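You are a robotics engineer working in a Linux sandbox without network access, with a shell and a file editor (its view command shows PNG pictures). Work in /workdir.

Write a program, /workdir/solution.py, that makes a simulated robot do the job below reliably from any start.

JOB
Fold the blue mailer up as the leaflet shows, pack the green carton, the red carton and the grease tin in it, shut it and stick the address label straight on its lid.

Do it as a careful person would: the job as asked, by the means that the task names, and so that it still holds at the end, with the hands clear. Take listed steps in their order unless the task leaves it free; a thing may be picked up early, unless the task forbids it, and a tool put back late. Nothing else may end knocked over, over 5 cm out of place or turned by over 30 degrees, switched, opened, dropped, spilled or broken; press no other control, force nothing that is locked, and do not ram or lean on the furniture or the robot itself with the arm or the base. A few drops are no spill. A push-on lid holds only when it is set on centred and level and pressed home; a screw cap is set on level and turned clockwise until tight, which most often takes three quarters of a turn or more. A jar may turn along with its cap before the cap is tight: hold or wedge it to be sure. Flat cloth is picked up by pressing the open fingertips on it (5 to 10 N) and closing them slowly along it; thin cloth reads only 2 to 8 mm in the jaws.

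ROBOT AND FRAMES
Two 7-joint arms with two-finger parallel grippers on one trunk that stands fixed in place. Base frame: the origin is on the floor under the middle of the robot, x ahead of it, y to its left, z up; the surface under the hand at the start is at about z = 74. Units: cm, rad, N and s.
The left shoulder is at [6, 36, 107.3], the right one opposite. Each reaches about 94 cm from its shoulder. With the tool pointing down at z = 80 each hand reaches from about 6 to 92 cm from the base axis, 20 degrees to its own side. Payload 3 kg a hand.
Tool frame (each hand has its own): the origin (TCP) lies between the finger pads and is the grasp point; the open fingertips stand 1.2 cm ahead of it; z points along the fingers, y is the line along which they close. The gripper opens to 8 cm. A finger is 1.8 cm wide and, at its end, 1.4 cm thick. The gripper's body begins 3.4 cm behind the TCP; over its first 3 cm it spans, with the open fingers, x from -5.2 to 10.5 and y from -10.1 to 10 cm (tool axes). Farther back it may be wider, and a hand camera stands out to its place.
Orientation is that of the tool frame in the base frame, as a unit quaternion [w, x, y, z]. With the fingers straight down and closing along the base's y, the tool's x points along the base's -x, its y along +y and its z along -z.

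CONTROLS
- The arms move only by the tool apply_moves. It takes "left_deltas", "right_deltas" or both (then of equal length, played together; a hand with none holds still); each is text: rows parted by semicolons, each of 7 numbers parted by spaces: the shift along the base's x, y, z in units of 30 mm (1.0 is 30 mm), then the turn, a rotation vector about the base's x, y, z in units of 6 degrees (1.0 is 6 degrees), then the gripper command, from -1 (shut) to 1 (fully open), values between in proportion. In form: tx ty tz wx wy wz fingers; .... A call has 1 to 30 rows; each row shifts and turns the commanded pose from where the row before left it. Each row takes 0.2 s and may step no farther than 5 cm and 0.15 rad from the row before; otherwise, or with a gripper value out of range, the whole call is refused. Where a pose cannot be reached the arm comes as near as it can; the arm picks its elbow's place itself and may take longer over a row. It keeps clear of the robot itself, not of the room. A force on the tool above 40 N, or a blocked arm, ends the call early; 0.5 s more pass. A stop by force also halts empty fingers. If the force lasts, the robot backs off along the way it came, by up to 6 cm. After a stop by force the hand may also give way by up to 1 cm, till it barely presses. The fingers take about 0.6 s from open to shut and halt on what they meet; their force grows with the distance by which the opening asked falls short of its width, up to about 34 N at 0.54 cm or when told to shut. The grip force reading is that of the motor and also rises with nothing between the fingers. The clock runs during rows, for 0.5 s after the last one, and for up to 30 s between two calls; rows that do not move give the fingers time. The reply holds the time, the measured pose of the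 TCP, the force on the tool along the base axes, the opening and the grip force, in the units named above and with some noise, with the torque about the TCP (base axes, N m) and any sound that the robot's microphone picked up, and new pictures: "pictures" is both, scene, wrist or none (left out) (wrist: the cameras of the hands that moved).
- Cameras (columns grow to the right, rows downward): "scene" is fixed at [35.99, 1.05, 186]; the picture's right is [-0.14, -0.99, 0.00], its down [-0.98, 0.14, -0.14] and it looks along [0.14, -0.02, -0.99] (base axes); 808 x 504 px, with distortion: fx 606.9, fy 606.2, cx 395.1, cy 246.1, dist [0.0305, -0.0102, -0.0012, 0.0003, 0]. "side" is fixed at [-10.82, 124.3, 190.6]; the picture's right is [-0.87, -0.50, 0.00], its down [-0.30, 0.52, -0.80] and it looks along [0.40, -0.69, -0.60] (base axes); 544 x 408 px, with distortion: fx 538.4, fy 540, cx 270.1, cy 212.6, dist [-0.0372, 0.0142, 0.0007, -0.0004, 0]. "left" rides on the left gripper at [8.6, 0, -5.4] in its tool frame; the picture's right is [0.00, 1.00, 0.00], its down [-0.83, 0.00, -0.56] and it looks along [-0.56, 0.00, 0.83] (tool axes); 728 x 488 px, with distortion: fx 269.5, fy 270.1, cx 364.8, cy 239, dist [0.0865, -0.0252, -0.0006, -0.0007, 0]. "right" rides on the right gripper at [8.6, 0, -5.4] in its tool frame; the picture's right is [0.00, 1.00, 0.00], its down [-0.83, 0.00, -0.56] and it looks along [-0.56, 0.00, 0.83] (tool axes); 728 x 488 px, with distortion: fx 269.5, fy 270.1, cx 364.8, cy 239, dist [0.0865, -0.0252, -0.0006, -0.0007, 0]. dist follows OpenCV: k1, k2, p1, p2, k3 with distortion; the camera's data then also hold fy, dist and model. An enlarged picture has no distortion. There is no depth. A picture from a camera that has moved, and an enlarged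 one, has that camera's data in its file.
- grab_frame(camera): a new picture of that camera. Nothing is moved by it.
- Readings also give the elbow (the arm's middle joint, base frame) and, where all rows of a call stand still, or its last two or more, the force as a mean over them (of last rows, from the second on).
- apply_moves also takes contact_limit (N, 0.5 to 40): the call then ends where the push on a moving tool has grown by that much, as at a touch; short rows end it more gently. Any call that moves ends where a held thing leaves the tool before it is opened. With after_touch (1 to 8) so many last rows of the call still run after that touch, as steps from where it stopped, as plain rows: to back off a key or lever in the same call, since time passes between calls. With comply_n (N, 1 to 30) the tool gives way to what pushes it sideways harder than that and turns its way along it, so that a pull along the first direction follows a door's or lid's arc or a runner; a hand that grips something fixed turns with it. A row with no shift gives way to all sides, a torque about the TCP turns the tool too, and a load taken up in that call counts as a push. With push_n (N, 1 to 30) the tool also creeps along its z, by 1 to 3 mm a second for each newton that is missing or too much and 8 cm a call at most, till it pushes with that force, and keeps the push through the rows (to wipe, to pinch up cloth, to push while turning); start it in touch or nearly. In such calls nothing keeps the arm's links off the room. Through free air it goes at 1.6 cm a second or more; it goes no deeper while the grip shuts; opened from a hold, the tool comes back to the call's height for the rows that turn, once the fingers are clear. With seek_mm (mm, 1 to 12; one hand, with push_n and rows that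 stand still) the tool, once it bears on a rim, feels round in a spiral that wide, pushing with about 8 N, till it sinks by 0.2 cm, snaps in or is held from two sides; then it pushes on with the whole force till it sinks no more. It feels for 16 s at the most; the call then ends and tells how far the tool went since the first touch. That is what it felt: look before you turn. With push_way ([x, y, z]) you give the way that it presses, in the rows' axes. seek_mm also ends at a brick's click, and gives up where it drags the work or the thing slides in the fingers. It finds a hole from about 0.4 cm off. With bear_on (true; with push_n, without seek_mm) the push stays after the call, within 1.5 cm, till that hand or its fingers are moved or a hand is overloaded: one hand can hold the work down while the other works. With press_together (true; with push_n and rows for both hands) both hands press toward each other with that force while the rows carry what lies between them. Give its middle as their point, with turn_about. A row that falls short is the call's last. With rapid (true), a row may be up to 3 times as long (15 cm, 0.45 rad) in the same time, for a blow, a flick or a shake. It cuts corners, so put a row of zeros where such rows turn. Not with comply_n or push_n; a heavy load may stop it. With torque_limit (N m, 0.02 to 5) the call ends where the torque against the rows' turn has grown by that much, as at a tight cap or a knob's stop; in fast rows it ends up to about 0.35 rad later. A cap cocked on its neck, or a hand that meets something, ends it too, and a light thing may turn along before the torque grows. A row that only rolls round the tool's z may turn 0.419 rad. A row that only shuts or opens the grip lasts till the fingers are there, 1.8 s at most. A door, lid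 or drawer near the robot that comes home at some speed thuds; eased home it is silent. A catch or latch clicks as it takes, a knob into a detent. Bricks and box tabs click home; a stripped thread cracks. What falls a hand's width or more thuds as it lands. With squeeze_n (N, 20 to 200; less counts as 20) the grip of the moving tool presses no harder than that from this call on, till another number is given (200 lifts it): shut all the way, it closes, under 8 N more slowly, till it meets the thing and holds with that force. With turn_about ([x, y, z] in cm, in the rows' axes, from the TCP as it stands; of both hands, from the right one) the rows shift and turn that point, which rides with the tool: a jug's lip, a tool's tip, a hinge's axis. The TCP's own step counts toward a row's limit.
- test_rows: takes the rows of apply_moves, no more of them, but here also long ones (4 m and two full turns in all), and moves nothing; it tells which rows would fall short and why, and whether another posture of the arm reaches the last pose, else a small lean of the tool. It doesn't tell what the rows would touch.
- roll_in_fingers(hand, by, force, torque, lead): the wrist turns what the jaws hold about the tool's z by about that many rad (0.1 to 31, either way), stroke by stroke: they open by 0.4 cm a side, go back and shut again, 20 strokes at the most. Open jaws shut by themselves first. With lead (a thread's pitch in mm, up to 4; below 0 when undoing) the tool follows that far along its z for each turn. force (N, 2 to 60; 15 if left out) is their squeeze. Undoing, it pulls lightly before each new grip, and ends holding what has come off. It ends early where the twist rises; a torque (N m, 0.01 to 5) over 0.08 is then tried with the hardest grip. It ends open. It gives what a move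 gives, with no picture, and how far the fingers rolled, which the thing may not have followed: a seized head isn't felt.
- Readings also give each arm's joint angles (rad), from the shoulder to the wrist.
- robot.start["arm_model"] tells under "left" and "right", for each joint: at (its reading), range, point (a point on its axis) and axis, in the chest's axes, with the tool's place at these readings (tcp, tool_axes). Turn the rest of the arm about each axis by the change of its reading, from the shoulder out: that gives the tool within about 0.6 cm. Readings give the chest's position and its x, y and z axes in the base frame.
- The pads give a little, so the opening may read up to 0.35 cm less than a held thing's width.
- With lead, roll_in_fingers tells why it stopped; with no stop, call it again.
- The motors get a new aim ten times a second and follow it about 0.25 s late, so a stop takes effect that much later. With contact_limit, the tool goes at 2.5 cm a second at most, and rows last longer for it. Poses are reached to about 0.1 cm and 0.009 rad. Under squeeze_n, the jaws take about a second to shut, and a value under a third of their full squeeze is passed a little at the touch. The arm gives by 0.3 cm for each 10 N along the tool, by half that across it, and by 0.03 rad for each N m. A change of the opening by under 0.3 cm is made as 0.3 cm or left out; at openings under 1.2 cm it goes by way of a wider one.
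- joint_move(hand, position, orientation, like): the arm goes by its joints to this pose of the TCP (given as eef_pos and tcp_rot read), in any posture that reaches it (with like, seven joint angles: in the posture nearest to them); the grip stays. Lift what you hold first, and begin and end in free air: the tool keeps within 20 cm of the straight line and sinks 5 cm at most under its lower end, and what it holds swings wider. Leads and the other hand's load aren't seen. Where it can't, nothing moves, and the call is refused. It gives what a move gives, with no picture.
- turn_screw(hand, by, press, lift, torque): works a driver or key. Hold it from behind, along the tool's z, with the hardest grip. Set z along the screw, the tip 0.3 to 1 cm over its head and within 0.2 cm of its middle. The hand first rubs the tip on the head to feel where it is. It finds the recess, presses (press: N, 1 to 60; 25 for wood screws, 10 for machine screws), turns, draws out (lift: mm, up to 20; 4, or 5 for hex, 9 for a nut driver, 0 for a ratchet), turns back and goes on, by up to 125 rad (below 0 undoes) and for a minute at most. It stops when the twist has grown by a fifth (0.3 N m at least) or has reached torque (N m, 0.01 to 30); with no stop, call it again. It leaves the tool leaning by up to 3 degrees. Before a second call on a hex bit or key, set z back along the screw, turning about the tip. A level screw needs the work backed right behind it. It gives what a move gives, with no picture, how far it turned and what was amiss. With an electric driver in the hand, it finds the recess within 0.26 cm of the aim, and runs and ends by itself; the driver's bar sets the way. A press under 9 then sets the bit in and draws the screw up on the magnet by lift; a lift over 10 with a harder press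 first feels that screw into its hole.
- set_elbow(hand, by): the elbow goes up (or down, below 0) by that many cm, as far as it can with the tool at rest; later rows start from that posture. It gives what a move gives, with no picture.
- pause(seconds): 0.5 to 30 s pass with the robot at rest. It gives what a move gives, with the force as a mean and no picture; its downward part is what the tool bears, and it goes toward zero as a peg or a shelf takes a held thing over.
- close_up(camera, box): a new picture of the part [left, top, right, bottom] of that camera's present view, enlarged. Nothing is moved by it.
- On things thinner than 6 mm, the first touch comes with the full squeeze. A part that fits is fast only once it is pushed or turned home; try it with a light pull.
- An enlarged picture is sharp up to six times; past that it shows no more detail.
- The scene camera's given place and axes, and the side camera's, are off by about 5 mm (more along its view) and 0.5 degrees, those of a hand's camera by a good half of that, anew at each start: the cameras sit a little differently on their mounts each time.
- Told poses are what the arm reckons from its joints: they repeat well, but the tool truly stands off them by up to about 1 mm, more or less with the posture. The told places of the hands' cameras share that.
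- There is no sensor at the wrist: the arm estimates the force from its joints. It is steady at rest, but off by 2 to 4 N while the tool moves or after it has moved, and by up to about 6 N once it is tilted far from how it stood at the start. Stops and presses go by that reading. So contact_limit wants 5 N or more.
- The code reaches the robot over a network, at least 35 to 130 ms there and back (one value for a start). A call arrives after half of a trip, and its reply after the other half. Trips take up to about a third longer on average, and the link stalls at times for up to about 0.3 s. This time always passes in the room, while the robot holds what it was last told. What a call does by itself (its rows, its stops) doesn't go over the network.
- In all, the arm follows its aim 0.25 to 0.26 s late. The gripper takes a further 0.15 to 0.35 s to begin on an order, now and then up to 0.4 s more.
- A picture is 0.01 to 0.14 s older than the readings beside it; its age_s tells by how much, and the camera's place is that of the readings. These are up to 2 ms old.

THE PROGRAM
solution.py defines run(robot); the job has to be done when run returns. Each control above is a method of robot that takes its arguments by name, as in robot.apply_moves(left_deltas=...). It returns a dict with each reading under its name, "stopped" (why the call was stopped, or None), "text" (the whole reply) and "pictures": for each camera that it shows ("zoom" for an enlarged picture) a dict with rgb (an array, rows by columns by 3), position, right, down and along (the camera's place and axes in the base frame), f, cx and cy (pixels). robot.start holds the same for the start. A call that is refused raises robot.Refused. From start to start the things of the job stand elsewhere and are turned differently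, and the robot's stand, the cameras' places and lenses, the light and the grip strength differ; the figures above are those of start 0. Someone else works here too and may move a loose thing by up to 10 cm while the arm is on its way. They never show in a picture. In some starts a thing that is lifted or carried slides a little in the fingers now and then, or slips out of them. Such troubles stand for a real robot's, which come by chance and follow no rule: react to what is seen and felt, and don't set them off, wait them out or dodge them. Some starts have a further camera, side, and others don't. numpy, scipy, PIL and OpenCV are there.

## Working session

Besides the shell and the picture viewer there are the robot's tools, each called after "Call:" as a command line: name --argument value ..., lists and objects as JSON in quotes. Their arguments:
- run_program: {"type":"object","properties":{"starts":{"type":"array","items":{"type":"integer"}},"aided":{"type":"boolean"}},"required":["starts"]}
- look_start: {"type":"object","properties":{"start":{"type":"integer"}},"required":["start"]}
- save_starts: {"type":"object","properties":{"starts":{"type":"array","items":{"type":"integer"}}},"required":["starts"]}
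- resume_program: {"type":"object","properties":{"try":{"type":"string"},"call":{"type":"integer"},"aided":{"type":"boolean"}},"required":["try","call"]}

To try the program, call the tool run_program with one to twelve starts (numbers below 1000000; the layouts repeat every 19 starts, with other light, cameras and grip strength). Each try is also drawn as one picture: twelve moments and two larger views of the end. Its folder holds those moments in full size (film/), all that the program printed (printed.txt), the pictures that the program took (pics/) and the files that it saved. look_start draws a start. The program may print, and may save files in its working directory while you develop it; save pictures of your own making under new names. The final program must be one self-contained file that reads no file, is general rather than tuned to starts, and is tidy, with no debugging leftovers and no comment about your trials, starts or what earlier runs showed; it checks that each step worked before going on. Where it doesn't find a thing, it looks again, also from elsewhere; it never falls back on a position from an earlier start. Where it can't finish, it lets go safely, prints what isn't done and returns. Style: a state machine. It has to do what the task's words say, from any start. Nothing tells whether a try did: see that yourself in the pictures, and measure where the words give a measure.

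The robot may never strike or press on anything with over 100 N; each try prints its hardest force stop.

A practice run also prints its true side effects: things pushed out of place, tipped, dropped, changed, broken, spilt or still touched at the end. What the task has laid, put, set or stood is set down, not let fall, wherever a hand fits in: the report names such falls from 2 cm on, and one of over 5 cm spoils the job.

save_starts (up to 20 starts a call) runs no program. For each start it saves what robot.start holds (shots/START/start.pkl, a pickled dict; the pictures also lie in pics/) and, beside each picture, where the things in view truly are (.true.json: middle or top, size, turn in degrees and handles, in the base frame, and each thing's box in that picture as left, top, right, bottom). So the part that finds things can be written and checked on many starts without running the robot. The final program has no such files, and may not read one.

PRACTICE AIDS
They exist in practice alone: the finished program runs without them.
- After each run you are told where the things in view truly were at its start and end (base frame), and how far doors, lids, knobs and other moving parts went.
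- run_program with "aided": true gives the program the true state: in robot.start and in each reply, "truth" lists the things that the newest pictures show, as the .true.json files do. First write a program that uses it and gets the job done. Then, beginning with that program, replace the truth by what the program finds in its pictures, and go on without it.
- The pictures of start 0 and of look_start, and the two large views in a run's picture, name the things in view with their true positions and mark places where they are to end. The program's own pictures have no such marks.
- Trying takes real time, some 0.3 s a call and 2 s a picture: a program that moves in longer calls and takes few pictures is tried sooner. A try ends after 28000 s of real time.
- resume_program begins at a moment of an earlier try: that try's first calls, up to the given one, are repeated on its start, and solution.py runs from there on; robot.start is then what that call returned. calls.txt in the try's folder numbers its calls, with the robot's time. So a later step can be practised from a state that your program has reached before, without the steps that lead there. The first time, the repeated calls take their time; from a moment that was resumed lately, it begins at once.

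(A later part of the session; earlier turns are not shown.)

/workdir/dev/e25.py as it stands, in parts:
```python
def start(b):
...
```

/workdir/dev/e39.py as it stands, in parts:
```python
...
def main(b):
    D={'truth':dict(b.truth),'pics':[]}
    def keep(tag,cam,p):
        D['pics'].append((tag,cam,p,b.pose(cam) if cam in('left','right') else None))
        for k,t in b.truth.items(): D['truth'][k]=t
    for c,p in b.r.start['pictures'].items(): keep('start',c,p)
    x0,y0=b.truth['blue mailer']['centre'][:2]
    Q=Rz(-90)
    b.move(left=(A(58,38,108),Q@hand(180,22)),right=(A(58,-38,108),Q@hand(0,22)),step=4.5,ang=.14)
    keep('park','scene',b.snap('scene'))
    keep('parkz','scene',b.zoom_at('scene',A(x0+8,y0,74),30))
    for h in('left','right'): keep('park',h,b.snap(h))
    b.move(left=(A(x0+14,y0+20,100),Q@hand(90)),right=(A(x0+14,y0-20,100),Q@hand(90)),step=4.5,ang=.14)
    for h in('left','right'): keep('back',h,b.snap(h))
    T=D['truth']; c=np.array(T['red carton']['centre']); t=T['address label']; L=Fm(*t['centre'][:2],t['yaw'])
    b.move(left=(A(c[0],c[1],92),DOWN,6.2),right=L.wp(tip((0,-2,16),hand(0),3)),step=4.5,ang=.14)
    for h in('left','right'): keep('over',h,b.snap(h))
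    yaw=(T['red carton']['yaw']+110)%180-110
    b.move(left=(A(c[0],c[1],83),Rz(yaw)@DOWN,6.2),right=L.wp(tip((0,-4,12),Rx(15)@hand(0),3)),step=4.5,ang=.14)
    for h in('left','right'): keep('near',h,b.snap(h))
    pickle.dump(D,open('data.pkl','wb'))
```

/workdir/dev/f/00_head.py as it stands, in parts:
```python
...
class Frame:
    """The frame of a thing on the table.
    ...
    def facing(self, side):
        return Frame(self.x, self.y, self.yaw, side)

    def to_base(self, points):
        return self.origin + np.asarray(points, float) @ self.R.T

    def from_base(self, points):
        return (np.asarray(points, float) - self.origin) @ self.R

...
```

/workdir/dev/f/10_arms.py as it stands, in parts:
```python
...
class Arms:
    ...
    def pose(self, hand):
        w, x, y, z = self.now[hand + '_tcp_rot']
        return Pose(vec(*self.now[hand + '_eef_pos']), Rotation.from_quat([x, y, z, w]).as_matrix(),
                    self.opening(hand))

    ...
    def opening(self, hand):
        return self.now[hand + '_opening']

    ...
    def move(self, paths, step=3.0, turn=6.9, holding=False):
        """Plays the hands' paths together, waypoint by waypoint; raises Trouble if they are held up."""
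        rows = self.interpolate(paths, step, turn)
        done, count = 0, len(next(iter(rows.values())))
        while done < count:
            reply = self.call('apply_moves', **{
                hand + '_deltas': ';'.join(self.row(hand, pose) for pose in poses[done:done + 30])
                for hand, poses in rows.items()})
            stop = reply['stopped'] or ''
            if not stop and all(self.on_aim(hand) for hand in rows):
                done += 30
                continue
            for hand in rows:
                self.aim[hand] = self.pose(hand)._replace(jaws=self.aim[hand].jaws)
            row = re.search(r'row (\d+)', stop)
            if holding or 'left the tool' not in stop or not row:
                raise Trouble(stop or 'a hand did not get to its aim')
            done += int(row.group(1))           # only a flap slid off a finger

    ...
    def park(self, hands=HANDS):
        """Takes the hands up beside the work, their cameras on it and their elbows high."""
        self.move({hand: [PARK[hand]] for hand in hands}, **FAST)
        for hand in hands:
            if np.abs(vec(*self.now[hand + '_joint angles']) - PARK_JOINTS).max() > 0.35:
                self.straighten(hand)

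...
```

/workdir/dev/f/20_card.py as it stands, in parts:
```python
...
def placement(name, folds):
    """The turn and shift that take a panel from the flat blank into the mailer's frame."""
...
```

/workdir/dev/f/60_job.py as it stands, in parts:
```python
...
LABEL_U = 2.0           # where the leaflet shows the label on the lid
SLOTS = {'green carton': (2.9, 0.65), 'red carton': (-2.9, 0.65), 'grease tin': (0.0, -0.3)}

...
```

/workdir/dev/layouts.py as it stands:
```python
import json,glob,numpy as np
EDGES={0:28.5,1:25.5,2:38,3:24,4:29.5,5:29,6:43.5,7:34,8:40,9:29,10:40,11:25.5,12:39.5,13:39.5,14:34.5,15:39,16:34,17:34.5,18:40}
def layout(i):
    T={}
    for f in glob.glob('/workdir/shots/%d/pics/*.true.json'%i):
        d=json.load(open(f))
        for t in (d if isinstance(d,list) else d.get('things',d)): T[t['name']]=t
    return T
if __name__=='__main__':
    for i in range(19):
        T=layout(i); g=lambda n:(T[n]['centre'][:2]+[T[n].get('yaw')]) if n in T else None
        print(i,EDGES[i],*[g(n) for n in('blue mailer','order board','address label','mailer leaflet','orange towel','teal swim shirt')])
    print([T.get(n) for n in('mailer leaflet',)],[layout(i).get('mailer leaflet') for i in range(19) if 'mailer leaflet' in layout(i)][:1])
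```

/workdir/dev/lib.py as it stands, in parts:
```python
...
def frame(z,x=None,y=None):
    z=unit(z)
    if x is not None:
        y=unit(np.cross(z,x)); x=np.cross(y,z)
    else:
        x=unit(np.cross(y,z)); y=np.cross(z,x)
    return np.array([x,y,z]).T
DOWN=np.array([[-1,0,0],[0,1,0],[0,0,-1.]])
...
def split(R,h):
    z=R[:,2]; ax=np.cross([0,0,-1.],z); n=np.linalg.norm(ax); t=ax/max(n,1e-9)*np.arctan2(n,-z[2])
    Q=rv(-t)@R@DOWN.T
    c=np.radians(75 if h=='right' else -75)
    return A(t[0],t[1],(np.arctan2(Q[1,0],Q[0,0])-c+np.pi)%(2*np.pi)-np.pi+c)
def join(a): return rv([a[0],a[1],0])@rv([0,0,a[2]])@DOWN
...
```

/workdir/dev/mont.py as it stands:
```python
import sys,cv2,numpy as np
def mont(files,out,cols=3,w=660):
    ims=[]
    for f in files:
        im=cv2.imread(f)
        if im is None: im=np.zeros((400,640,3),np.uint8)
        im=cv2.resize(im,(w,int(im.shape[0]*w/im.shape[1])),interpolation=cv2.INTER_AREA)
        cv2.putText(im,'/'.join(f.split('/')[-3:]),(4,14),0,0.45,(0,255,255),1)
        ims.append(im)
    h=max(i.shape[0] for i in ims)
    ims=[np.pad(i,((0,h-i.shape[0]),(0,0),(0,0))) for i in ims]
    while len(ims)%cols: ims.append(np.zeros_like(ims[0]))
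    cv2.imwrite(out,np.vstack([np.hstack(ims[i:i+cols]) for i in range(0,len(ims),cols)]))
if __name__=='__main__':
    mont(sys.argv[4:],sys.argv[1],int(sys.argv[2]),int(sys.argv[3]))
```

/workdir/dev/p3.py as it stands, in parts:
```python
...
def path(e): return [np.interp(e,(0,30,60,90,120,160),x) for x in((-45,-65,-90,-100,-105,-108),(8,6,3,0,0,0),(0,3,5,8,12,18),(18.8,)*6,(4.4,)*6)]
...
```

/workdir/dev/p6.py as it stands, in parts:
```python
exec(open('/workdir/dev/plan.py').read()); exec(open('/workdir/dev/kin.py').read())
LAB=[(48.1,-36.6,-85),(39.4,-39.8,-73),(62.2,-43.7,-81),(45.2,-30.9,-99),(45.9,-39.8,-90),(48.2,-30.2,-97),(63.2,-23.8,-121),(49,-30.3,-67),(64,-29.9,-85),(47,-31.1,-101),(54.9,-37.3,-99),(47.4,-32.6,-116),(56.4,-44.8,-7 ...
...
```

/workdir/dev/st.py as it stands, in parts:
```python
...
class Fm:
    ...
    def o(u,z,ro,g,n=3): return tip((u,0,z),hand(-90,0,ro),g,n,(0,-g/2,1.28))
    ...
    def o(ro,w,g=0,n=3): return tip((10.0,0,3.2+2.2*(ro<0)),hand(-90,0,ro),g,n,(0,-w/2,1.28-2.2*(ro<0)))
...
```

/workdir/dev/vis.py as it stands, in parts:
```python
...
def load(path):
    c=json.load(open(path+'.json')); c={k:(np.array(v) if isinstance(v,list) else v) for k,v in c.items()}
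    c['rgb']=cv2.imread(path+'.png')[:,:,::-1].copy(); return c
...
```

```bash
cd /workdir/dev; cat > f/40_bench.py <<'E'
# ---------------------------------------------------------------- where to work

Thing = namedtuple('Thing', 'top yaw')                      # the middle of its top, and how it is turned
Block = namedtuple('Block', 'frame half_u half_v')          # something that stands on the table

# For each step: the least and the wanted distance behind the table's edge, the most x that the arms
# are good for, the wanted y, and the boxes (u0, u1, v0, v1) that the mailer and the hands sweep
# at the height of the order board and at that of the label feeder.
Stage = namedtuple('Stage', 'least wanted most y low high')
STAGES = {
    'back wall': Stage(7, 19, 52, 3, [(-24.2, 24.2, -6, 6), (-15, 15, -13, 30)], [(-24.2, 24.2, -6, 6), (-15, 17, -13, 30)]),
    'left wall': Stage(13, 30, 60, 3, [(-29, 24.2, -6, 6), (-15, 15, -7, 13)], [(-29, 24.2, -6, 6), (-15, 15, -7, 13)]),
    'right wall': Stage(13, 30, 60, 8, [(-10, 29, -6, 6)], [(-10, 38, -6, 6)]),
    'packing': Stage(13, 28, 58, 0, [(-24, 10, -6, 6)], [(-10, 24, -6, 6)]),
}


def box_points(u0, u1, v0, v1):
    u, v = np.meshgrid(np.linspace(u0, u1, 16), np.linspace(v0, v1, 8))
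    return np.stack([u.ravel(), v.ravel(), np.zeros(u.size)], -1)


def clearance(points, block):
    """How far the nearest of the points (last but one axis) keeps from the block; negative inside."""
    beyond = np.abs(block.frame.from_base(points)[..., :2]) - (block.half_u, block.half_v)
    return (np.linalg.norm(np.maximum(beyond, 0), axis=-1) + np.minimum(beyond.max(-1), 0)).min(-1)


class Bench:
    """The table's front edge and what stands beside the mailer."""

    def __init__(self, edge, board, feeder):
        self.edge, self.board, self.feeder = edge, board, feeder

    def place_for(self, step, side):
        """The square place for that step that keeps best clear of the board and the feeder."""
        stage = STAGES[step]
        wanted = vec(min(self.edge + stage.wanted, stage.most), stage.y)
        x, y = np.meshgrid(np.arange(max(self.edge + stage.least, wanted[0] - 7), wanted[0] + 2.1, 0.5),
                           np.arange(-14, 26, 0.5))
        places = np.stack([x.ravel(), y.ravel(), np.zeros(x.size)], -1)
        room = np.minimum(*[
            clearance(places[:, None] + Frame(0, 0, -90).to_base(np.vstack([box_points(*box) for box in boxes])), block)
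            for boxes, block in ((stage.low, self.board), (stage.high, self.feeder))])
        cost = (np.maximum(2.5 - room, 0) ** 2 + 0.03 * (places[:, 0] - wanted[0]) ** 2
                + 0.004 * (places[:, 1] - wanted[1]) ** 2)
        best = places[cost.argmin()]
        self.room = room[cost.argmin()]
        return Frame(best[0], best[1], -90, side)


E
cat > fake.py <<'E'
"""kinematic dry run"""
import sys,os,pickle,itertools,json
sys.path.insert(0,'/workdir/dev')
for f in ('00_head','10_arms','20_card','40_bench','50_moves','60_job'): exec(open('/workdir/dev/f/%s.py'%f).read())
from layouts import layout,EDGES
np.set_printoptions(precision=1,suppress=True,linewidth=200)
BOARD={5:(None),6:(75.4,46.2,-93)}
def lay(i):
    T=layout(i)
    def c(n): return T[n]['centre'][:2]+[T[n]['yaw']]
    if 'order board' in T: b=c('order board')
    elif 'red carton' in T: b=c('red carton')
    else:
        b=BOARD[i]
    l=c('address label'); L=Frame(*l); f=L.to_base((0,4.3,0))
    return T,Frame(*c('blue mailer')),Frame(*b),L,Frame(f[0],f[1],l[2])
class Fake:
    Refused=KeyError
    def __init__(s,i):
        s.start=pickle.load(open('/workdir/shots/%d/start.pkl'%i,'rb')); s.s={k:v for k,v in s.start.items() if k!='pictures'}; s.rec=[]; s.n=0; s.t=0
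        s.P={h:(vec(*s.s[h+'_eef_pos']),DOWN.copy(),8) for h in HANDS}
    def reply(s):
        for h,(p,R,g) in s.P.items():
            x,y,z,w=Rotation.from_matrix(R).as_quat()
            s.s.update({h+'_eef_pos':p,h+'_tcp_rot':[w,x,y,z],h+'_opening':4.82 if abs(g-4.3)<.01 else g,h+'_joint angles':PARK_JOINTS})
        s.s['text']='heard: click'; s.s['stopped']=None; return dict(s.s)
    def apply_moves(s,**k):
        s.n+=1; rows={h:[np.array(r.split(),float) for r in k[h+'_deltas'].split(';')] for h in HANDS if h+'_deltas' in k}
        f=sys._getframe(); names=[]
        while f:
            if f.f_code.co_name not in('go','move','call','apply_moves','<module>','dry'): names.append('%s:%d'%(f.f_code.co_name,f.f_lineno))
            f=f.f_back
        for i in range(len(next(iter(rows.values())))):
            for h in rows:
                r=rows[h][i]; p,R,g=s.P[h]; assert np.linalg.norm(r[:3])*3<5 and np.radians(np.linalg.norm(r[3:6])*6)<.15,(r,names)
                s.P[h]=(p+3*r[:3],rot(r[3:6]*6)@R,(r[6]+1)*4)
            s.t+=.2; s.rec.append((s.n,'<'.join(names),tuple(rows),dict(s.P),s.job.mailer,dict(s.job.folds),s.state,s.job.side))
        s.t+=.6
        return s.reply()
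    def pause(s,seconds): s.t+=seconds; return s.reply()
class Eyes:
    def __init__(s,arms): s.arms=arms
    def survey(s):
        T,M,B,L,F=s.lay; s.arms.park(); return M,Bench(s.edge,Block(B,6,12.5),Block(F,6,5.9))
    def find_mailer(s,m,f,free): return m,f
    def find_good(s,name,*a):
        B=s.lay[2]; sg=1 if 'green carton' not in s.lay[0] else np.sign(B.from_base(s.lay[0]['green carton']['centre'])[1])
        return Thing(B.to_base((0,sg*7.7*{'g':1,'r':0}[name[0]] if name!='grease tin' else -sg*7.7,2.4)),B.yaw if name!='grease tin' else 0)
    def find_label(s): return s.lay[3]
    def find_held_label(s,f): pass
def dry(i):
    r=Fake(i); j=r.job=Job(r); j.eyes.lay=lay(i); j.eyes.edge=EDGES[i]; st='survey'
    while st!='done': r.state=st; st=getattr(j,st)()
    return r
BOX={'body':((-2.2,2.2),(-10.2,10.2),(-11,-3.4)),'block':((-5.3,-2.2),(-1.5,1.5),(-9.2,-4.6)),'cam':((7.4,11.1),(-2.2,2.2),(-9.5,-6.3)),'cam2':((8.5,9.8),(-2.2,2.2),(-6.3,-5.2)),'brk':((2,8),(-1,1),(-11.5,-9.5)),'link7':((-4.3,4.3),(-4.3,4.3),(-26,-11))}
_BX={}
def boxes(g):
    g=round(g,1)
    if g not in _BX:
        B=dict(BOX)
        for s in (1,-1):
            B['fin%d'%s]=((-.87,.87),tuple(sorted((s*g/2,s*(g/2+1.45)))),(-.67,1.28))
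            B['fla%d'%s]=((-1,1),tuple(sorted((s*g/2,s*(g/2+2.1)))),(-1.6,-.67))
            B['flb%d'%s]=((-1,1),tuple(sorted((s*g/2,s*(g/2+2.8)))),(-3.4,-1.6))
        a=np.array(list(B.values()),np.float32); P=[]
        for b in a:
            G=np.stack(np.meshgrid(*[np.linspace(u,v,max(2,int((v-u)/1.5)+1)) for u,v in b],indexing='ij'),-1); m=np.ones(G.shape[:3],bool); m[1:-1,1:-1,1:-1]=False; P.append(G[m])
        _BX[g]=list(B),a.mean(2),(a[...,1]-a[...,0])/2,np.vstack(P)
    return _BX[g]
def sdf(w,P):
    N,c,h,_=boxes(w[2]); q=((P-w[0])@w[1]).astype(np.float32); d=np.abs(q[:,None]-c)-h
    return np.sqrt((np.maximum(d,0)**2).sum(-1))+np.minimum(d.max(-1),0),N
def hcloud(w): return boxes(w[2])[3]@w[1].T+w[0]
_PP={}
def panel_pts(n,s=1.0):
    if n not in _PP:
        poly=PANELS[n].outline; out=[]
        for a,c in zip(poly,np.roll(poly,-1,0)):
            k=max(1,int(np.linalg.norm(c-a)/.6)); out+=[a+(c-a)*i/k for i in range(k)]
        lo,hi=poly.min(0),poly.max(0)
        out+=[(x,y) for x in np.arange(lo[0],hi[0],s) for y in np.arange(lo[1],hi[1],s) if cv2.pointPolygonTest(poly.astype(np.float32),(float(x),float(y)),False)>0]
        _PP[n]=np.c_[np.array(out),np.full(len(out),.15)]
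    return _PP[n]
def ccloud(folds):
    P=[];L=[]
    for n in PANELS:
        R,t=placement(n,folds); q=panel_pts(n)@R.T+t; P.append(q); L+=[n]*len(q)
    return np.vstack(P),np.array(L)
E
cat > k1.py <<'E'
exec(open('/workdir/dev/fake.py').read())
r=dry(0); print('time',r.t,'calls',r.n)
for n,grp in itertools.groupby(r.rec,lambda x:x[0]):
    grp=list(grp); M=grp[0][4]
    if M is None: continue
    P,L=ccloud(grp[0][5]); P=M.facing(1).to_base(P); best={}
    for g in grp:
        for h in g[2]:
            D,N=sdf(g[3][h],P)
            for j,nm in enumerate(N):
                i=D[:,j].argmin(); k=(h[0],'fin' if nm[0]=='f' else nm,L[i])
                if D[i,j]-.15<1.2: best[k]=min(best.get(k,9),D[i,j]-.15)
        d=sdf(g[3]['left'],hcloud(g[3]['right']))[0].min()
        if d<2.5: best['hands',]=min(best.get(('hands',),9),d)
    if best: print(grp[0][1][:48],' '.join('%s %.1f'%('/'.join(k).replace('right ','R').replace('left ','L'),v) for k,v in best.items())[:150])
E
ls ../shots/5/pics ../shots/6/pics; python3 -c "
from layouts import *
print(layout(5).keys()); print([ (k,v['centre']) for k,v in layout(5).items() if 'cart' in k or 'tin' in k])"; python3 k1.py
```

```text
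../shots/5/pics:
000_left.json
000_left.png
000_left.true.json
000_right.json
000_right.png
000_right.true.json
000_scene.json
000_scene.png
000_scene.true.json
000_side.json
000_side.png
000_side.true.json

../shots/6/pics:
000_left.json
000_left.png
000_left.true.json
000_right.json
000_right.png
000_right.true.json
000_scene.json
000_scene.png
000_scene.true.json
000_side.json
000_side.png
000_side.true.json
dict_keys(['blue mailer', 'green carton', 'blue mailer inside', 'red carton', 'grease tin', 'address label', 'blue mailer right lid wing', 'blue mailer right back ear', 'blue mailer lid', 'blue mailer back wall', 'blue mailer tuck flap', 'blue mailer right outer wall', 'blue mailer right wall top', 'blue mailer left inner wall', 'blue mailer right inner wall', 'blue mailer left wall top'])
[('green carton', [51.8, 42.3, 75.6]), ('red carton', [59.5, 41.2, 75.6]), ('grease tin', [67.0, 40.2, 75.6])]
time 599.4000000000029 calls 175
overhang:84 l/fin/Louter 0.9 r/fin/Router 0.8
overhang:91 l/fin/Louter 0.8 r/fin/Router 0.7 l/fin/Linner -0.4 r/fin/Rtop 0.4 r/fin/Rinner -0.4
front_wall:103 r/fin/floor -0.6
front_wall:104 l/fin/front -0.6
front_wall:104 hands 0.4
front_wall:106 hands 0.9
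front_wall:107 r/fin/floor -0.4
take_front_wall:47<bring_to:65<square_up:117 r/fin/front -0.2
carry:59<bring_to:66<square_up:117 r/fin/front -0.2
carry:60<bring_to:66<square_up:117 r/fin/front 0.6
leave_front_wall:54<bring_to:67<square_up:117 r/fin/front 1.2
take_front_wall:47<back_wall:122 l/body/front 0.9 l/fin/front -0.2
back_wall:126 r/fin/Rback ear -0.1 r/fin/back -0.5
back_wall:127 l/fin/front -0.9 hands 1.9
back_wall:129 hands 1.9
back_wall:130 r/fin/back -0.2 hands 1.9 r/fin/Rback ear 0.0
back_wall:131 l/fin/front -0.7 l/body/front 0.9
back_wall:133 r/body/tuck -2.1 r/fin/tuck -0.1
leave_front_wall:52<back_wall:134 l/body/front 0.9
leave_front_wall:54<back_wall:134 l/fin/front 1.1
back_wall:136 l/fin/Linner -0.4
back_wall:136 l/fin/Linner -0.6
back_wall:137 r/fin/tuck -0.8
back_wall:142 l/fin/Linner -0.5
take_front_wall:47<side_wall:151 r/body/front 1.2 r/fin/front -0.2
carry:59<side_wall:152 r/fin/front -0.2
carry:60<side_wall:152 r/fin/front 0.0 r/body/Rwing -2.3 r/fin/Rback ear 0.1 r/fin/Rwing -0.0
fold_ears:176<side_wall:156 l/fin/Lback ear -0.7 l/block/Lwing 1.0
fold_ears:182<side_wall:156 l/body/front 0.9 l/fin/Lfront ear -0.7 l/fin/Lback ear 1.2
raise_side:197<side_wall:157 r/fin/front -0.3
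raise_side:199<side_wall:157 r/fin/front -0.3 r/body/front 1.0
raise_side:205<side_wall:157 l/fin/Lback ear 1.1
leave_front_wall:52<raise_side:207<side_wall:157 r/body/front 1.2
leave_front_wall:54<raise_side:207<side_wall:157 r/fin/front 1.1
raise_side:209<side_wall:157 r/fin/Rwing -0.6 r/block/tuck 1.0
lock_side:214<side_wall:159 l/fin/Lfront ear -0.1 l/body/Lback ear 1.0
lock_side:216<side_wall:159 l/body/Lback ear 1.0 l/fin/Lfront ear -0.5
lock_side:217<side_wall:159 l/body/Lback ear 1.1 l/fin/Lfront ear -0.5 l/fin/Lback ear 0.6
lock_side:219<side_wall:159 l/body/Lback ear 1.1 l/fin/Lfront ear -0.5 l/fin/Lback ear 0.3
lock_side:222<side_wall:159 l/body/Lback ear 1.1 l/fin/Lfront ear -0.5 l/fin/Lback ear 0.1
lock_side:224<side_wall:159 l/body/Lback ear 1.1 l/fin/Lfront ear 0.4
side_wall:161 r/fin/Rwing 0.9
take_front_wall:47<side_wall:151 l/body/front 1.2 l/body/lid 1.1 l/fin/front -0.2
carry:59<side_wall:152 l/body/lid 1.1 l/fin/front -0.2 l/body/Lwing 1.1
carry:60<side_wall:152 l/body/Lwing 1.1 l/fin/front -0.2 l/fin/Lfront ear -0.8 l/fin/Louter -0.3
fold_ears:175<side_wall:156 r/body/Rwing 0.9 r/fin/Rback ear 1.0
fold_ears:176<side_wall:156 r/body/Rwing 0.9 r/fin/Rback ear -0.7
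fold_ears:182<side_wall:156 r/body/front 0.9 r/fin/Rfront ear -0.6 r/fin/Rback ear 0.4
fold_ears:186<side_wall:156 r/fin/Rback ear 0.5 r/body/front 1.2
raise_side:197<side_wall:157 l/body/lid 1.1 l/fin/front -0.2 l/body/Lwing 1.1
raise_side:199<side_wall:157 l/body/Lwing 1.1 l/fin/front -0.2 l/body/lid 1.1 l/body/front 1.1
raise_side:205<side_wall:157 r/block/Rwing 0.3 r/fin/Rfront ear 1.2 hands 2.4
lock_side:214<side_wall:159 r/block/Rwing 0.3 r/fin/Rfront ear -0.1 hands 1.7 r/block/lid 0.3 r/body/Rback ear 1.1
lock_side:216<side_wall:159 r/body/Rback ear 1.2 r/block/lid 0.3 r/fin/Rfront ear -0.5 hands 1.7 r/fin/Rback ear 0.3
lock_side:217<side_wall:159 r/block/lid 0.3 r/fin/Rback ear -0.6 hands 2.2
lock_side:219<side_wall:159 r/block/lid 0.3 r/fin/Rback ear -0.6 r/fin/Rfront ear -0.6 hands 2.2 r/block/Rwing 0.3
lock_side:222<side_wall:159 r/block/Rwing 0.3 r/fin/Rback ear -0.4 r/fin/Rfront ear -0.6 hands 1.7 r/block/lid 0.3 r/body/Rback ear 1.2
lock_side:224<side_wall:159 r/body/Rback ear 1.2 r/block/lid 0.3 r/fin/Rfront ear 0.5 hands 1.7
lock_side:225<side_wall:159 r/block/lid 0.3 hands 1.9 r/block/Rwing 0.3
leave_front_wall:52<side_wall:163 l/body/lid 1.1
leave_front_wall:54<side_wall:163 l/fin/front 1.1
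take_front_wall:47<bring_to:65<centre:232 l/body/front 1.2 l/body/lid 1.1 l/fin/front -0.2
carry:59<bring_to:66<centre:232 l/body/lid 1.1 l/fin/front -0.2 l/body/Lwing 1.1
carry:60<bring_to:66<centre:232 l/fin/front -0.8 l/cam2/front 1.0
leave_front_wall:52<bring_to:67<centre:232 l/body/lid 1.1
leave_front_wall:54<bring_to:67<centre:232 l/fin/front 1.1
pack:243 l/block/lid 0.6
pack:246 l/block/lid 0.6 l/body/Router -0.0 l/fin/Rtop 1.2 l/fin/Rinner 1.2
pack:247 l/body/Router -0.0 l/block/lid 0.6 l/fin/Rinner 0.5
pack:248 l/body/Router 1.0 l/block/lid 0.6 l/fin/Rtop 0.5
pack:243 l/block/lid 0.6
pack:246 l/block/lid 0.6 l/body/Louter -0.0 l/fin/Ltop 1.2 l/fin/Linner 1.2
pack:247 l/body/Louter -0.0 l/block/lid 0.6 l/fin/Linner 0.5
pack:248 l/body/Louter 1.0 l/block/lid 0.6 l/fin/Ltop 0.5
pack:243 l/block/lid 0.6
pack:246 l/block/lid 0.6 l/body/Router -0.0
pack:247 l/body/Router -0.0 l/block/lid 0.6
pack:248 l/body/Router 1.0 l/block/lid 0.6
anchor:273<wing:281 l/fin/front -0.2 l/body/lid 1.1
wing:284 r/fin/Rwing 1.1
wing:285 r/fin/Rwing -0.8 r/body/lid 0.9 hands -0.9 r/block/tuck 0.5
wing:289 r/block/tuck 1.1 hands -0.1
wing:290 l/body/lid 1.1 l/fin/front 0.7
approach:38<anchor:272<wing:281 r/body/Rwing 1.1
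anchor:273<wing:281 r/body/Rwing 1.0 r/fin/front -0.2
wing:284 l/fin/Lwing 1.1
wing:285 l/fin/Lwing -0.7 l/body/lid 0.9 hands -0.8 l/block/tuck 0.5
wing:289 l/block/tuck 1.1 hands -0.0
wing:290 r/body/Rwing 1.0 r/fin/front 0.7
approach:38<anchor:272<crease_tuck:297 r/body/Rwing 1.1
anchor:273<crease_tuck:297 r/body/Rwing 1.0 r/fin/front -0.2
crease_tuck:298 l/fin/tuck -0.2
crease_tuck:300 l/fin/tuck -0.8 hands 0.4
crease_tuck:302 hands 0.4 l/fin/tuck -0.6
crease_tuck:303 r/body/Rwing 1.0 hands 0.4 r/fin/front 0.7
shut:311 l/fin/tuck -0.4 l/body/tuck -0.7 l/block/tuck 0.5
shut:313 l/body/tuck -2.3 l/block/tuck -1.6 l/fin/lid -0.5 l/fin/tuck -0.2 l/cam2/tuck 0.1 l/cam/tuck -0.7 l/brk/tuck 0.5
shut:321 l/body/lid 0.2 l/fin/lid -0.8 l/fin/tuck -0.8
shut:321 l/body/lid 0.2 l/fin/lid -0.7 l/fin/tuck -0.8
shut:321 l/body/lid -0.9 l/fin/lid -0.8 l/fin/tuck 0.5 l/block/lid 1.1 l/cam2/lid 1.0
shut:321 l/fin/lid -0.6 l/fin/tuck 0.3 l/body/lid 0.8
shut:323 l/fin/lid -0.6 l/fin/front 0.3 l/body/lid 0.6
press_lid:332<shut:326 l/fin/lid -0.8 l/fin/tuck -0.2
press_lid:334<shut:326 l/fin/tuck -0.2 l/fin/lid -0.6
stick_label:359 hands 2.4
stick_label:361 r/fin/lid 0.1 r/fin/front 0.6 r/fin/tuck 0.6
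stick_label:362 hands 1.9 l/fin/lid -0.4
stick_label:363 r/fin/lid -0.5 r/fin/tuck -0.0 r/fin/front 0.4
stick_label:364 r/fin/lid -0.1 r/fin/tuck -0.0 r/fin/front 0.1
stick_label:365 l/fin/lid -0.1
stick_label:370 l/fin/lid -0.5
stick_label:370 l/fin/lid -0.5
press_lid:332<stick_label:372 l/fin/lid -0.8 l/fin/tuck 1.0
press_lid:334<stick_label:372 l/fin/lid -0.8 l/fin/tuck 1.0
```

```bash
cd /workdir/dev; cat > k2.py <<'E'
exec(open('/workdir/dev/fake.py').read())
r=dry(0)
for g in r.rec[::2]:
    C=hcloud(g[3]['right']); D,N=sdf(g[3]['left'],C); i,j=np.unravel_index(D.argmin(),D.shape)
    if D[i,j]<.7:
        loc=lambda h:(C[i]-g[3][h][0])@g[3][h][1]
        print(g[1][:20],'%.1f'%D[i,j],N[j],'L',loc('left'),'R',loc('right'))
E
python3 k2.py; grep -n "" ../runs/067_start0/log.txt | sed -n 1,22p | cut -c1-150
```

```text
front_wall:104 0.6 body L [-1.9 -7.5 -2.8] R [-5.3 -1.5 -4.6]
wing:285 0.0 link7 L [ -4.3   2.2 -18.5] R [  2.2  10.2 -11. ]
wing:285 -0.6 link7 L [ -3.7   2.6 -18.3] R [  2.2  10.2 -11. ]
wing:289 -0.1 link7 L [ -4.2   2.4 -18.5] R [  2.2  10.2 -11. ]
wing:285 0.4 body L [  2.3 -10.6  -9.3] R [ -4.3  -2.6 -17. ]
wing:285 -0.3 body L [ 1.9 -9.9 -6.2] R [ -4.3  -4.3 -14. ]
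wing:285 -0.8 body L [ 1.2 -9.4 -9.3] R [ -4.3  -4.3 -17. ]
crease_tuck:300 0.5 block L [-5.7 -1.8 -9.3] R [ -4.3  -4.3 -24.5]
crease_tuck:300 0.4 block L [-5.7 -0.6 -8.1] R [ -4.3  -4.3 -23. ]
crease_tuck:300 0.4 block L [-5.7  1.2 -8.1] R [ -4.3  -4.3 -23. ]
crease_tuck:300 0.4 block L [-5.7  1.2 -8. ] R [ -4.3  -2.6 -21.5]
crease_tuck:302 0.4 block L [-5.7  1.2 -8.1] R [ -4.3  -4.3 -23. ]
crease_tuck:302 0.4 block L [-5.7 -1.5 -8. ] R [ -4.3  -4.3 -23. ]
crease_tuck:302 0.4 block L [-5.7 -1.2 -9.4] R [ -4.3  -4.3 -24.5]
crease_tuck:302 0.4 block L [-5.7 -1.6 -9.3] R [ -4.3  -4.3 -24.5]
crease_tuck:302 0.4 block L [-5.7 -1.  -6.7] R [ -4.3  -4.3 -26. ]
crease_tuck:303 0.4 block L [-5.7 -1.  -6.7] R [ -4.3  -4.3 -26. ]
crease_tuck:303 0.4 block L [-5.7 -1.  -6.7] R [ -4.3  -4.3 -26. ]
crease_tuck:303 0.4 block L [-5.7 -1.  -8.6] R [ -4.3  -4.3 -26. ]
1:   FIND [57.11 -0.44 74.  ] -91.8 Ro=89.6 Lt=92.8 Rt=92.9 RB=89.5 Rw=1.3
2:#2 t=459.7 | l e0.04 F-2,2,-3 o3.35 el27,42 j-0.6,0.6,1.2,2.4,-2.0,0.8,2.1 
3:#3 t=463.2 | l e0.04 F0,1,-1 o0.94 el32,44 j-0.6,0.9,1.0,2.3,-2.2,0.9,2.1 
4:      >> a1  ([57.1, -0.5, 74.2], -92.0, 0) B=89.3 F=89.4 Lo=89.6 Li=87.1 Ri=86.5 Lt=93.3 lid=0.5 LB=89.5 LF=89.5
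5:#5 t=466.7 | r e0.08 F0,0,-1 o7.99 el28,-31 j0.2,0.5,0.1,1.9,0.3,0.7,-0.6 
6:      >>   ([57.2, -0.5, 74.2], -92.0, 0) B=89.4 F=89.4 Lo=89.6 Li=87.2 Lt=93.2 lid=0.5 LB=89.5 LF=89.5 Rw=1.3
7:#7 t=469.1 | r e0.02 F2,-2,1 o7.97 el24,-30 j0.3,0.4,0.0,2.1,0.3,0.6,-0.3 
8:      >>   ([57.1, -0.4, 74.2], -92.0, 0) B=91.1 F=89.4 Lo=89.7 Li=87.2 Lt=93.2 Rt=92.9 LB=89.5 LF=89.5 Rw=11
9:#9 t=473.3 | r e0.08 F-3,0,2 o7.97 el20,-24 j0.8,0.4,-0.4,2.3,-0.3,0.2,1.0 
10:      >> wr  ([57.3, -0.4, 74.2], -91.0, 0) F=89.4 Lo=89.8 Li=87.2 Ri=86.5 Lt=93.1 Rt=92.9 lid=-1 LB=89.5 LF=89.5 Rw=158.6
11:#12 t=484.6 | r e0.04 F-1,0,-1 o7.99 el15,-32 j0.5,0.0,-0.2,2.3,0.0,0.8,0.3 
12:      >>   ([57.2, -0.4, 74.2], -91.0, 0) B=89.7 F=89.5 Lo=89.7 Li=87.2 Lt=93.2 lid=-1.5 LB=89.5 LF=89.5 Rw=93.9
13:#14 t=488.7 | l e0.07 F0,0,0 o3.44 el19,56 j-1.3,0.8,1.7,2.5,-1.2,1.0,1.0 
14:#15 t=492.6 | l e0.03 F-1,1,-3 o3.44 el17,63 j-1.5,1.1,1.6,2.0,-1.2,1.4,-1.0 | r e0.05 F0,0,0 o7.99 el19,-36 j0.1,0.2,-0.3,2.1,0.1,0.9,-1.8 
15:joint_move t=496.1 left [-1.46  1.12  1.61  2.01 -1.15  1.41 -1.04] [-0.14  0.17 -0.04  2.1   0.01  0.87 -1.75] [-0.03  0.01  0.02]
16:   FIND [57.19 -0.44 74.  ] -91.1 Ro=89.6 Ri=86.5 Lt=92.1 Rt=92.9 Rw=93.9
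17:#18 t=501.5 | r e0.03 F0,2,1 o3.37 el3,-7 j1.9,0.9,-1.1,2.3,1.9,0.1,-0.7 
18:#19 t=505.2 | r e0.07 F-1,1,2 o0.94 el4,-4 j1.8,1.1,-1.0,2.2,2.1,0.2,-0.8 
19:      >> a2  ([57.2, -0.5, 74.2], -91.0, 0) B=89.7 F=89.5 Ro=89.7 Li=87.3 Ri=87.5 Rt=92.9 lid=-1.4 LF=89.5 RF=89.5 Rw=93.8
20:#21 t=508.7 | l e0.03 F0,1,-1 o7.99 el29,30 j0.2,0.6,0.0,1.8,0.3,0.7,-0.6 
21:      >>   ([57.2, -0.4, 74.1], -91.0, 0) B=89.7 F=89.5 Ro=89.7 Ri=87.5 Lt=92.1 Rt=92.8 lid=-1.4 RF=89.5 Rw=93.8
22:#23 t=511.0 | l e0.01 F3,1,-3 o7.99 el25,30 j0.3,0.4,-0.0,2.1,0.3,0.6,-0.3 
```

```bash
cd /workdir; grep -h "^#" runs/064_start0/log.txt | cut -c1-100 | sed -n 8,24p; grep -h "^#" runs/066_start0/log.txt | cut -c1-110 | head -7; cat runs/067_start0/calls.txt | sed -n 218,226p | cut -c1-200;  grep -h "^#" runs/068_start0/log.txt | cut -c1-110 | head -5
```

```text
#15 t=268.9 | l e0.08 F1,0,-2 o4.52 el17,22 
#17 t=270.4 | r e0.04 F1,0,-1 o0.00 el24,-30 
#18 t=273.5 | l e0.05 F0,0,-1 o4.52 el19,34 | r e0.07 F-1,0,0 o0.00 el19,-37 
#21 t=278.9 | l e0.05 F-2,1,1 o4.01 el20,30 
#22 t=282.7 | l e0.02 F0,1,0 o0.27 el26,28 
#23 t=284.1 | l e0.04 F0,0,-2 o0.27 el25,29 
#24 t=287.4 | l e0.02 F0,1,0 o0.27 el25,34 
#26 t=292.3 | r e0.07 F1,1,-1 o7.96 el34,-25 
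#28 t=297.6 | r e0.37 F0,-8,2 o7.96 el24,-14 
#31 t=305.7 | r e0.09 F-1,0,-1 o7.96 el19,-17 
#33 t=311.6 | r e0.03 F2,-1,1 o7.96 el24,-16 
#36 t=320.1 | r e0.09 F0,0,0 o7.96 el19,-22 
#38 t=322.8 | l e0.03 F-2,0,-2 o0.27 el21,35 | r e0.08 F0,0,-2 o0.00 el21,-29 
#40 t=325.5 | r e0.02 F0,-2,-1 o0.00 el27,-25 
#42 t=328.6 | l e0.14 F-2,3,2 o0.27 el25,34 | r e0.08 F2,-3,0 o0.00 el27,-24 
#44 t=331.8 | r e0.07 F0,1,0 o0.00 el22,-18 
#46 t=333.5 | r e0.13 F-1,2,0 o5.42 el22,-19 
#2 t=373.9 | l e0.07 F1,1,-1 o3.98 el18,34 j-0.1,0.1,0.4,2.5,0.4,0.5,-1.7 
#3 t=377.4 | l e0.01 F-1,-1,-1 o0.29 el25,34 j-0.1,0.4,0.4,2.4,0.4,0.3,-1.8 
#4 t=378.8 | l e0.02 F-1,0,-3 o0.29 el24,34 j-0.1,0.4,0.4,2.5,0.4,0.3,-1.7 
#5 t=382.6 | l e0.02 F-1,1,0 o0.29 el26,27 j0.3,0.5,0.3,2.3,0.3,0.2,-1.3 
#6 t=383.8 | l e0.03 F-1,1,-1 o3.47 el26,27 j0.3,0.5,0.3,2.3,0.3,0.2,-1.3 
#8 t=385.7 | l e0.06 F-2,1,-1 o3.47 el20,29 j0.2,0.3,0.3,2.3,0.3,0.4,-1.3 
#9 t=389.0 | l e0.09 F-2,1,-1 o3.47 el19,38 j-0.2,0.2,-0.0,2.1,-0.0,0.9,-1.7 | r e0.03 F0,-1,0 o4.52 el19,-38 
218 454.9 s grab_frame
219 459.7 s apply_moves
220 463.2 s apply_moves
221 463.3 s grab_frame
222 466.7 s apply_moves
223 466.8 s grab_frame
224 469.1 s apply_moves
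225 469.1 s grab_frame
226 473.3 s apply_moves
#2 t=458.7 | l e0.09 F0,-1,-2 o3.35 el25,29 j0.1,0.4,0.5,2.2,-0.4,0.5,-0.7 
#3 t=462.1 | l e0.04 F-2,-1,-2 o0.27 el27,29 j0.2,0.5,0.4,2.2,-0.4,0.5,-0.7 
#5 t=465.6 | r e0.04 F0,-1,0 o7.99 el28,-31 j0.2,0.5,0.1,1.9,0.3,0.7,-0.5 
#7 t=467.9 | r e0.06 F1,0,0 o7.99 el24,-31 j0.3,0.4,0.0,2.1,0.3,0.6,-0.3 
#9 t=472.2 | r e0.09 F-2,-1,1 o7.99 el20,-24 j0.8,0.4,-0.4,2.3,-0.3,0.2,1.0 
```

```bash
cd /workdir/dev; cat > k3.py <<'E'
exec(open('/workdir/dev/fake.py').read())
r=dry(0); S={}
for g in r.rec:
    if g[4] is None or 'carry' in g[1] or 'pick' in g[1] or (g[6]=='side_wall' and 'take_front' in g[1]): continue
    k=g[6]+(str(g[7]) if g[6]=='side_wall' else '')
    for h in g[2]: S.setdefault(k,[]).append(g[4].facing(1).from_base(hcloud(g[3][h])))
for k,P in S.items():
    if k in('take_label',): continue
    P=np.vstack(P); print(k)
    for sg,z in((-1,3.0),(1,8.3)):
        Q=P[P[:,2]<z]; o=[]
        for a in range(10,44,3):
            q=Q[(Q[:,0]*sg>=a)&(Q[:,0]*sg<a+3)]
            if len(q): o.append('%.0f:[%.0f,%.0f]z%.1f'%(np.abs(q[:,0]).max(),q[:,1].min(),q[:,1].max(),q[:,2].min()))
        print('  ',sg,*o)
E
python3 k3.py
```

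```text
overhang
   -1 18:[-3,11]z-0.2 20:[-3,11]z-0.2
   1 13:[-2,9]z4.0 15:[-11,18]z3.8 19:[-11,18]z-0.2 19:[-11,18]z0.3
front_wall
   -1 12:[-17,-14]z1.8 15:[-17,-14]z1.8 17:[-17,-14]z1.8
   1 13:[1,7]z3.4
square_up
   -1
   1
back_wall
   -1 19:[-7,7]z-0.3 21:[-7,7]z-0.6
   1 12:[8,14]z1.3 15:[8,14]z3.4 17:[8,14]z3.4
side_wall-1
   -1 16:[6,21]z1.7 19:[10,21]z2.1 22:[3,16]z1.9 25:[-2,10]z1.9 28:[-2,-0]z2.2 29:[-2,-0]z2.3 34:[-3,1]z2.7 37:[-3,1]z1.9 38:[-3,1]z2.0
   1 15:[-8,-8]z8.2 16:[-8,-4]z7.9
side_wall1
   -1
   1 13:[-13,4]z3.1 16:[-11,20]z2.8 19:[-12,24]z2.4 22:[-11,23]z1.9 25:[-11,23]z1.8 28:[-11,17]z2.2 31:[-11,15]z2.3 34:[-11,15]z2.7 37:[-3,2]z1.9 40:[-3,1]z2.0 41:[-3,1]z6.0
centre
   -1
   1
pack
   -1
   1 12:[-3,2]z7.3 13:[-3,2]z7.3
wing
   -1
   1
crease_tuck
   -1
   1
shut
   -1
   1
stick_label
   -1
   1
```

```bash
cd /workdir; grep -h -A4 ">> s0" runs/064_start0/log.txt runs/065_start0/log.txt runs/06[23]*/log.txt| cut -c1-230 | head -30; ls runs/064_start0 runs/065_start0 | grep -c png; python3 dev/mont.py v/m1.png 2 728 runs/064_start0/s1.png runs/064_start0/s2.png runs/065_start0/s1.png runs/065_start0/s2.png
```

```text
      >> s0  ([58.5, 15.6, 79.2], -90.0, 5) B=88.1 F=89.3 Lo=89.6 Li=86.5 Lt=92.9 lid=-1.4 LB=89.5 LF=89.5
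{'name': 'blue mailer right inner wall', 'centre': [58.5, -5.1, 81.0], 'handles': [[58.5, -7.8, 81.3]], 'moves': 'turns', 'axis': [-1.0, 0.0, 0.0], 'pivot': [58.5, -1.8, 80.7], 'now': -0.0, 'shut_open': [90.0, 0.0]}
#40 t=325.5 | r e0.02 F0,-2,-1 o0.00 el27,-25 
      >> s1  ([58.5, 15.7, 79.2], -90.0, 5) B=88.1 F=89.3 Lo=89.6 Ro=1.3 Li=86.5 Lt=92.9 LB=89.5 LF=89.5
#42 t=328.6 | l e0.14 F-2,3,2 o0.27 el25,34 | r e0.08 F2,-3,0 o0.00 el27,-24 
--
      >> s0  ([58.5, 15.6, 79.3], -90.0, 5) B=89.3 F=89.5 Lo=89.6 Li=86.4 Lt=93 lid=1 RF=76.6
{'name': 'blue mailer right inner wall', 'centre': [58.4, -5.1, 81.0], 'handles': [[58.4, -7.8, 81.2]], 'moves': 'turns', 'axis': [-1.0, 0.0, -0.01], 'pivot': [58.4, -1.8, 80.7], 'now': -0.0, 'shut_open': [90.0, 0.0]}
#15 t=326.3 | r e0.06 F1,0,0 o0.00 el27,-25 j0.5,0.6,-0.0,2.1,1.2,0.5,-0.6 
      >> s1  ([58.5, 15.6, 79.2], -90.0, 5) B=89.3 F=89.5 Lo=89.6 Lt=93 lid=1 RF=76.6
#17 t=329.4 | l e0.16 F-1,3,2 o0.27 el25,34 j-0.1,0.4,0.4,2.4,0.5,0.3,-1.8 | r e0.09 F2,-2,1 o0.00 el27,-24 j0.5,0.6,-0.0,2.1,1.2,0.5,-0.6 
--
      >> s0  ([58.9, 3.3, 79.3], -89.0, 25) B=68.8 F=52.2 Ro=0.8 Li=0.5 Lt=-0.5 RB=-1.2 LF=76.4 RF=-13.2
{'name': 'blue mailer left inner wall', 'centre': [58.5, 24.1, 80.7], 'handles': [[58.4, 26.7, 80.8]], 'moves': 'turns', 'axis': [0.9, 0.05, -0.42], 'pivot': [58.5, 20.7, 80.4], 'now': 0.5, 'shut_open': [90.0, 0.0]}
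#80 t=224.6 | l e0.11 F1,5,-1 o0.00 el28,28 
      >> s1  ([58.9, 3.2, 79.2], -89.0, 26) B=68.8 F=52.2 Lo=0.5 Ro=0.8 Li=0.5 Lt=-0.5 LF=76.4 RF=-13.2
#82 t=227.7 | l e0.09 F-1,5,0 o0.00 el27,28 | r e0.14 F1,-2,2 o0.29 el26,-26 
31
```

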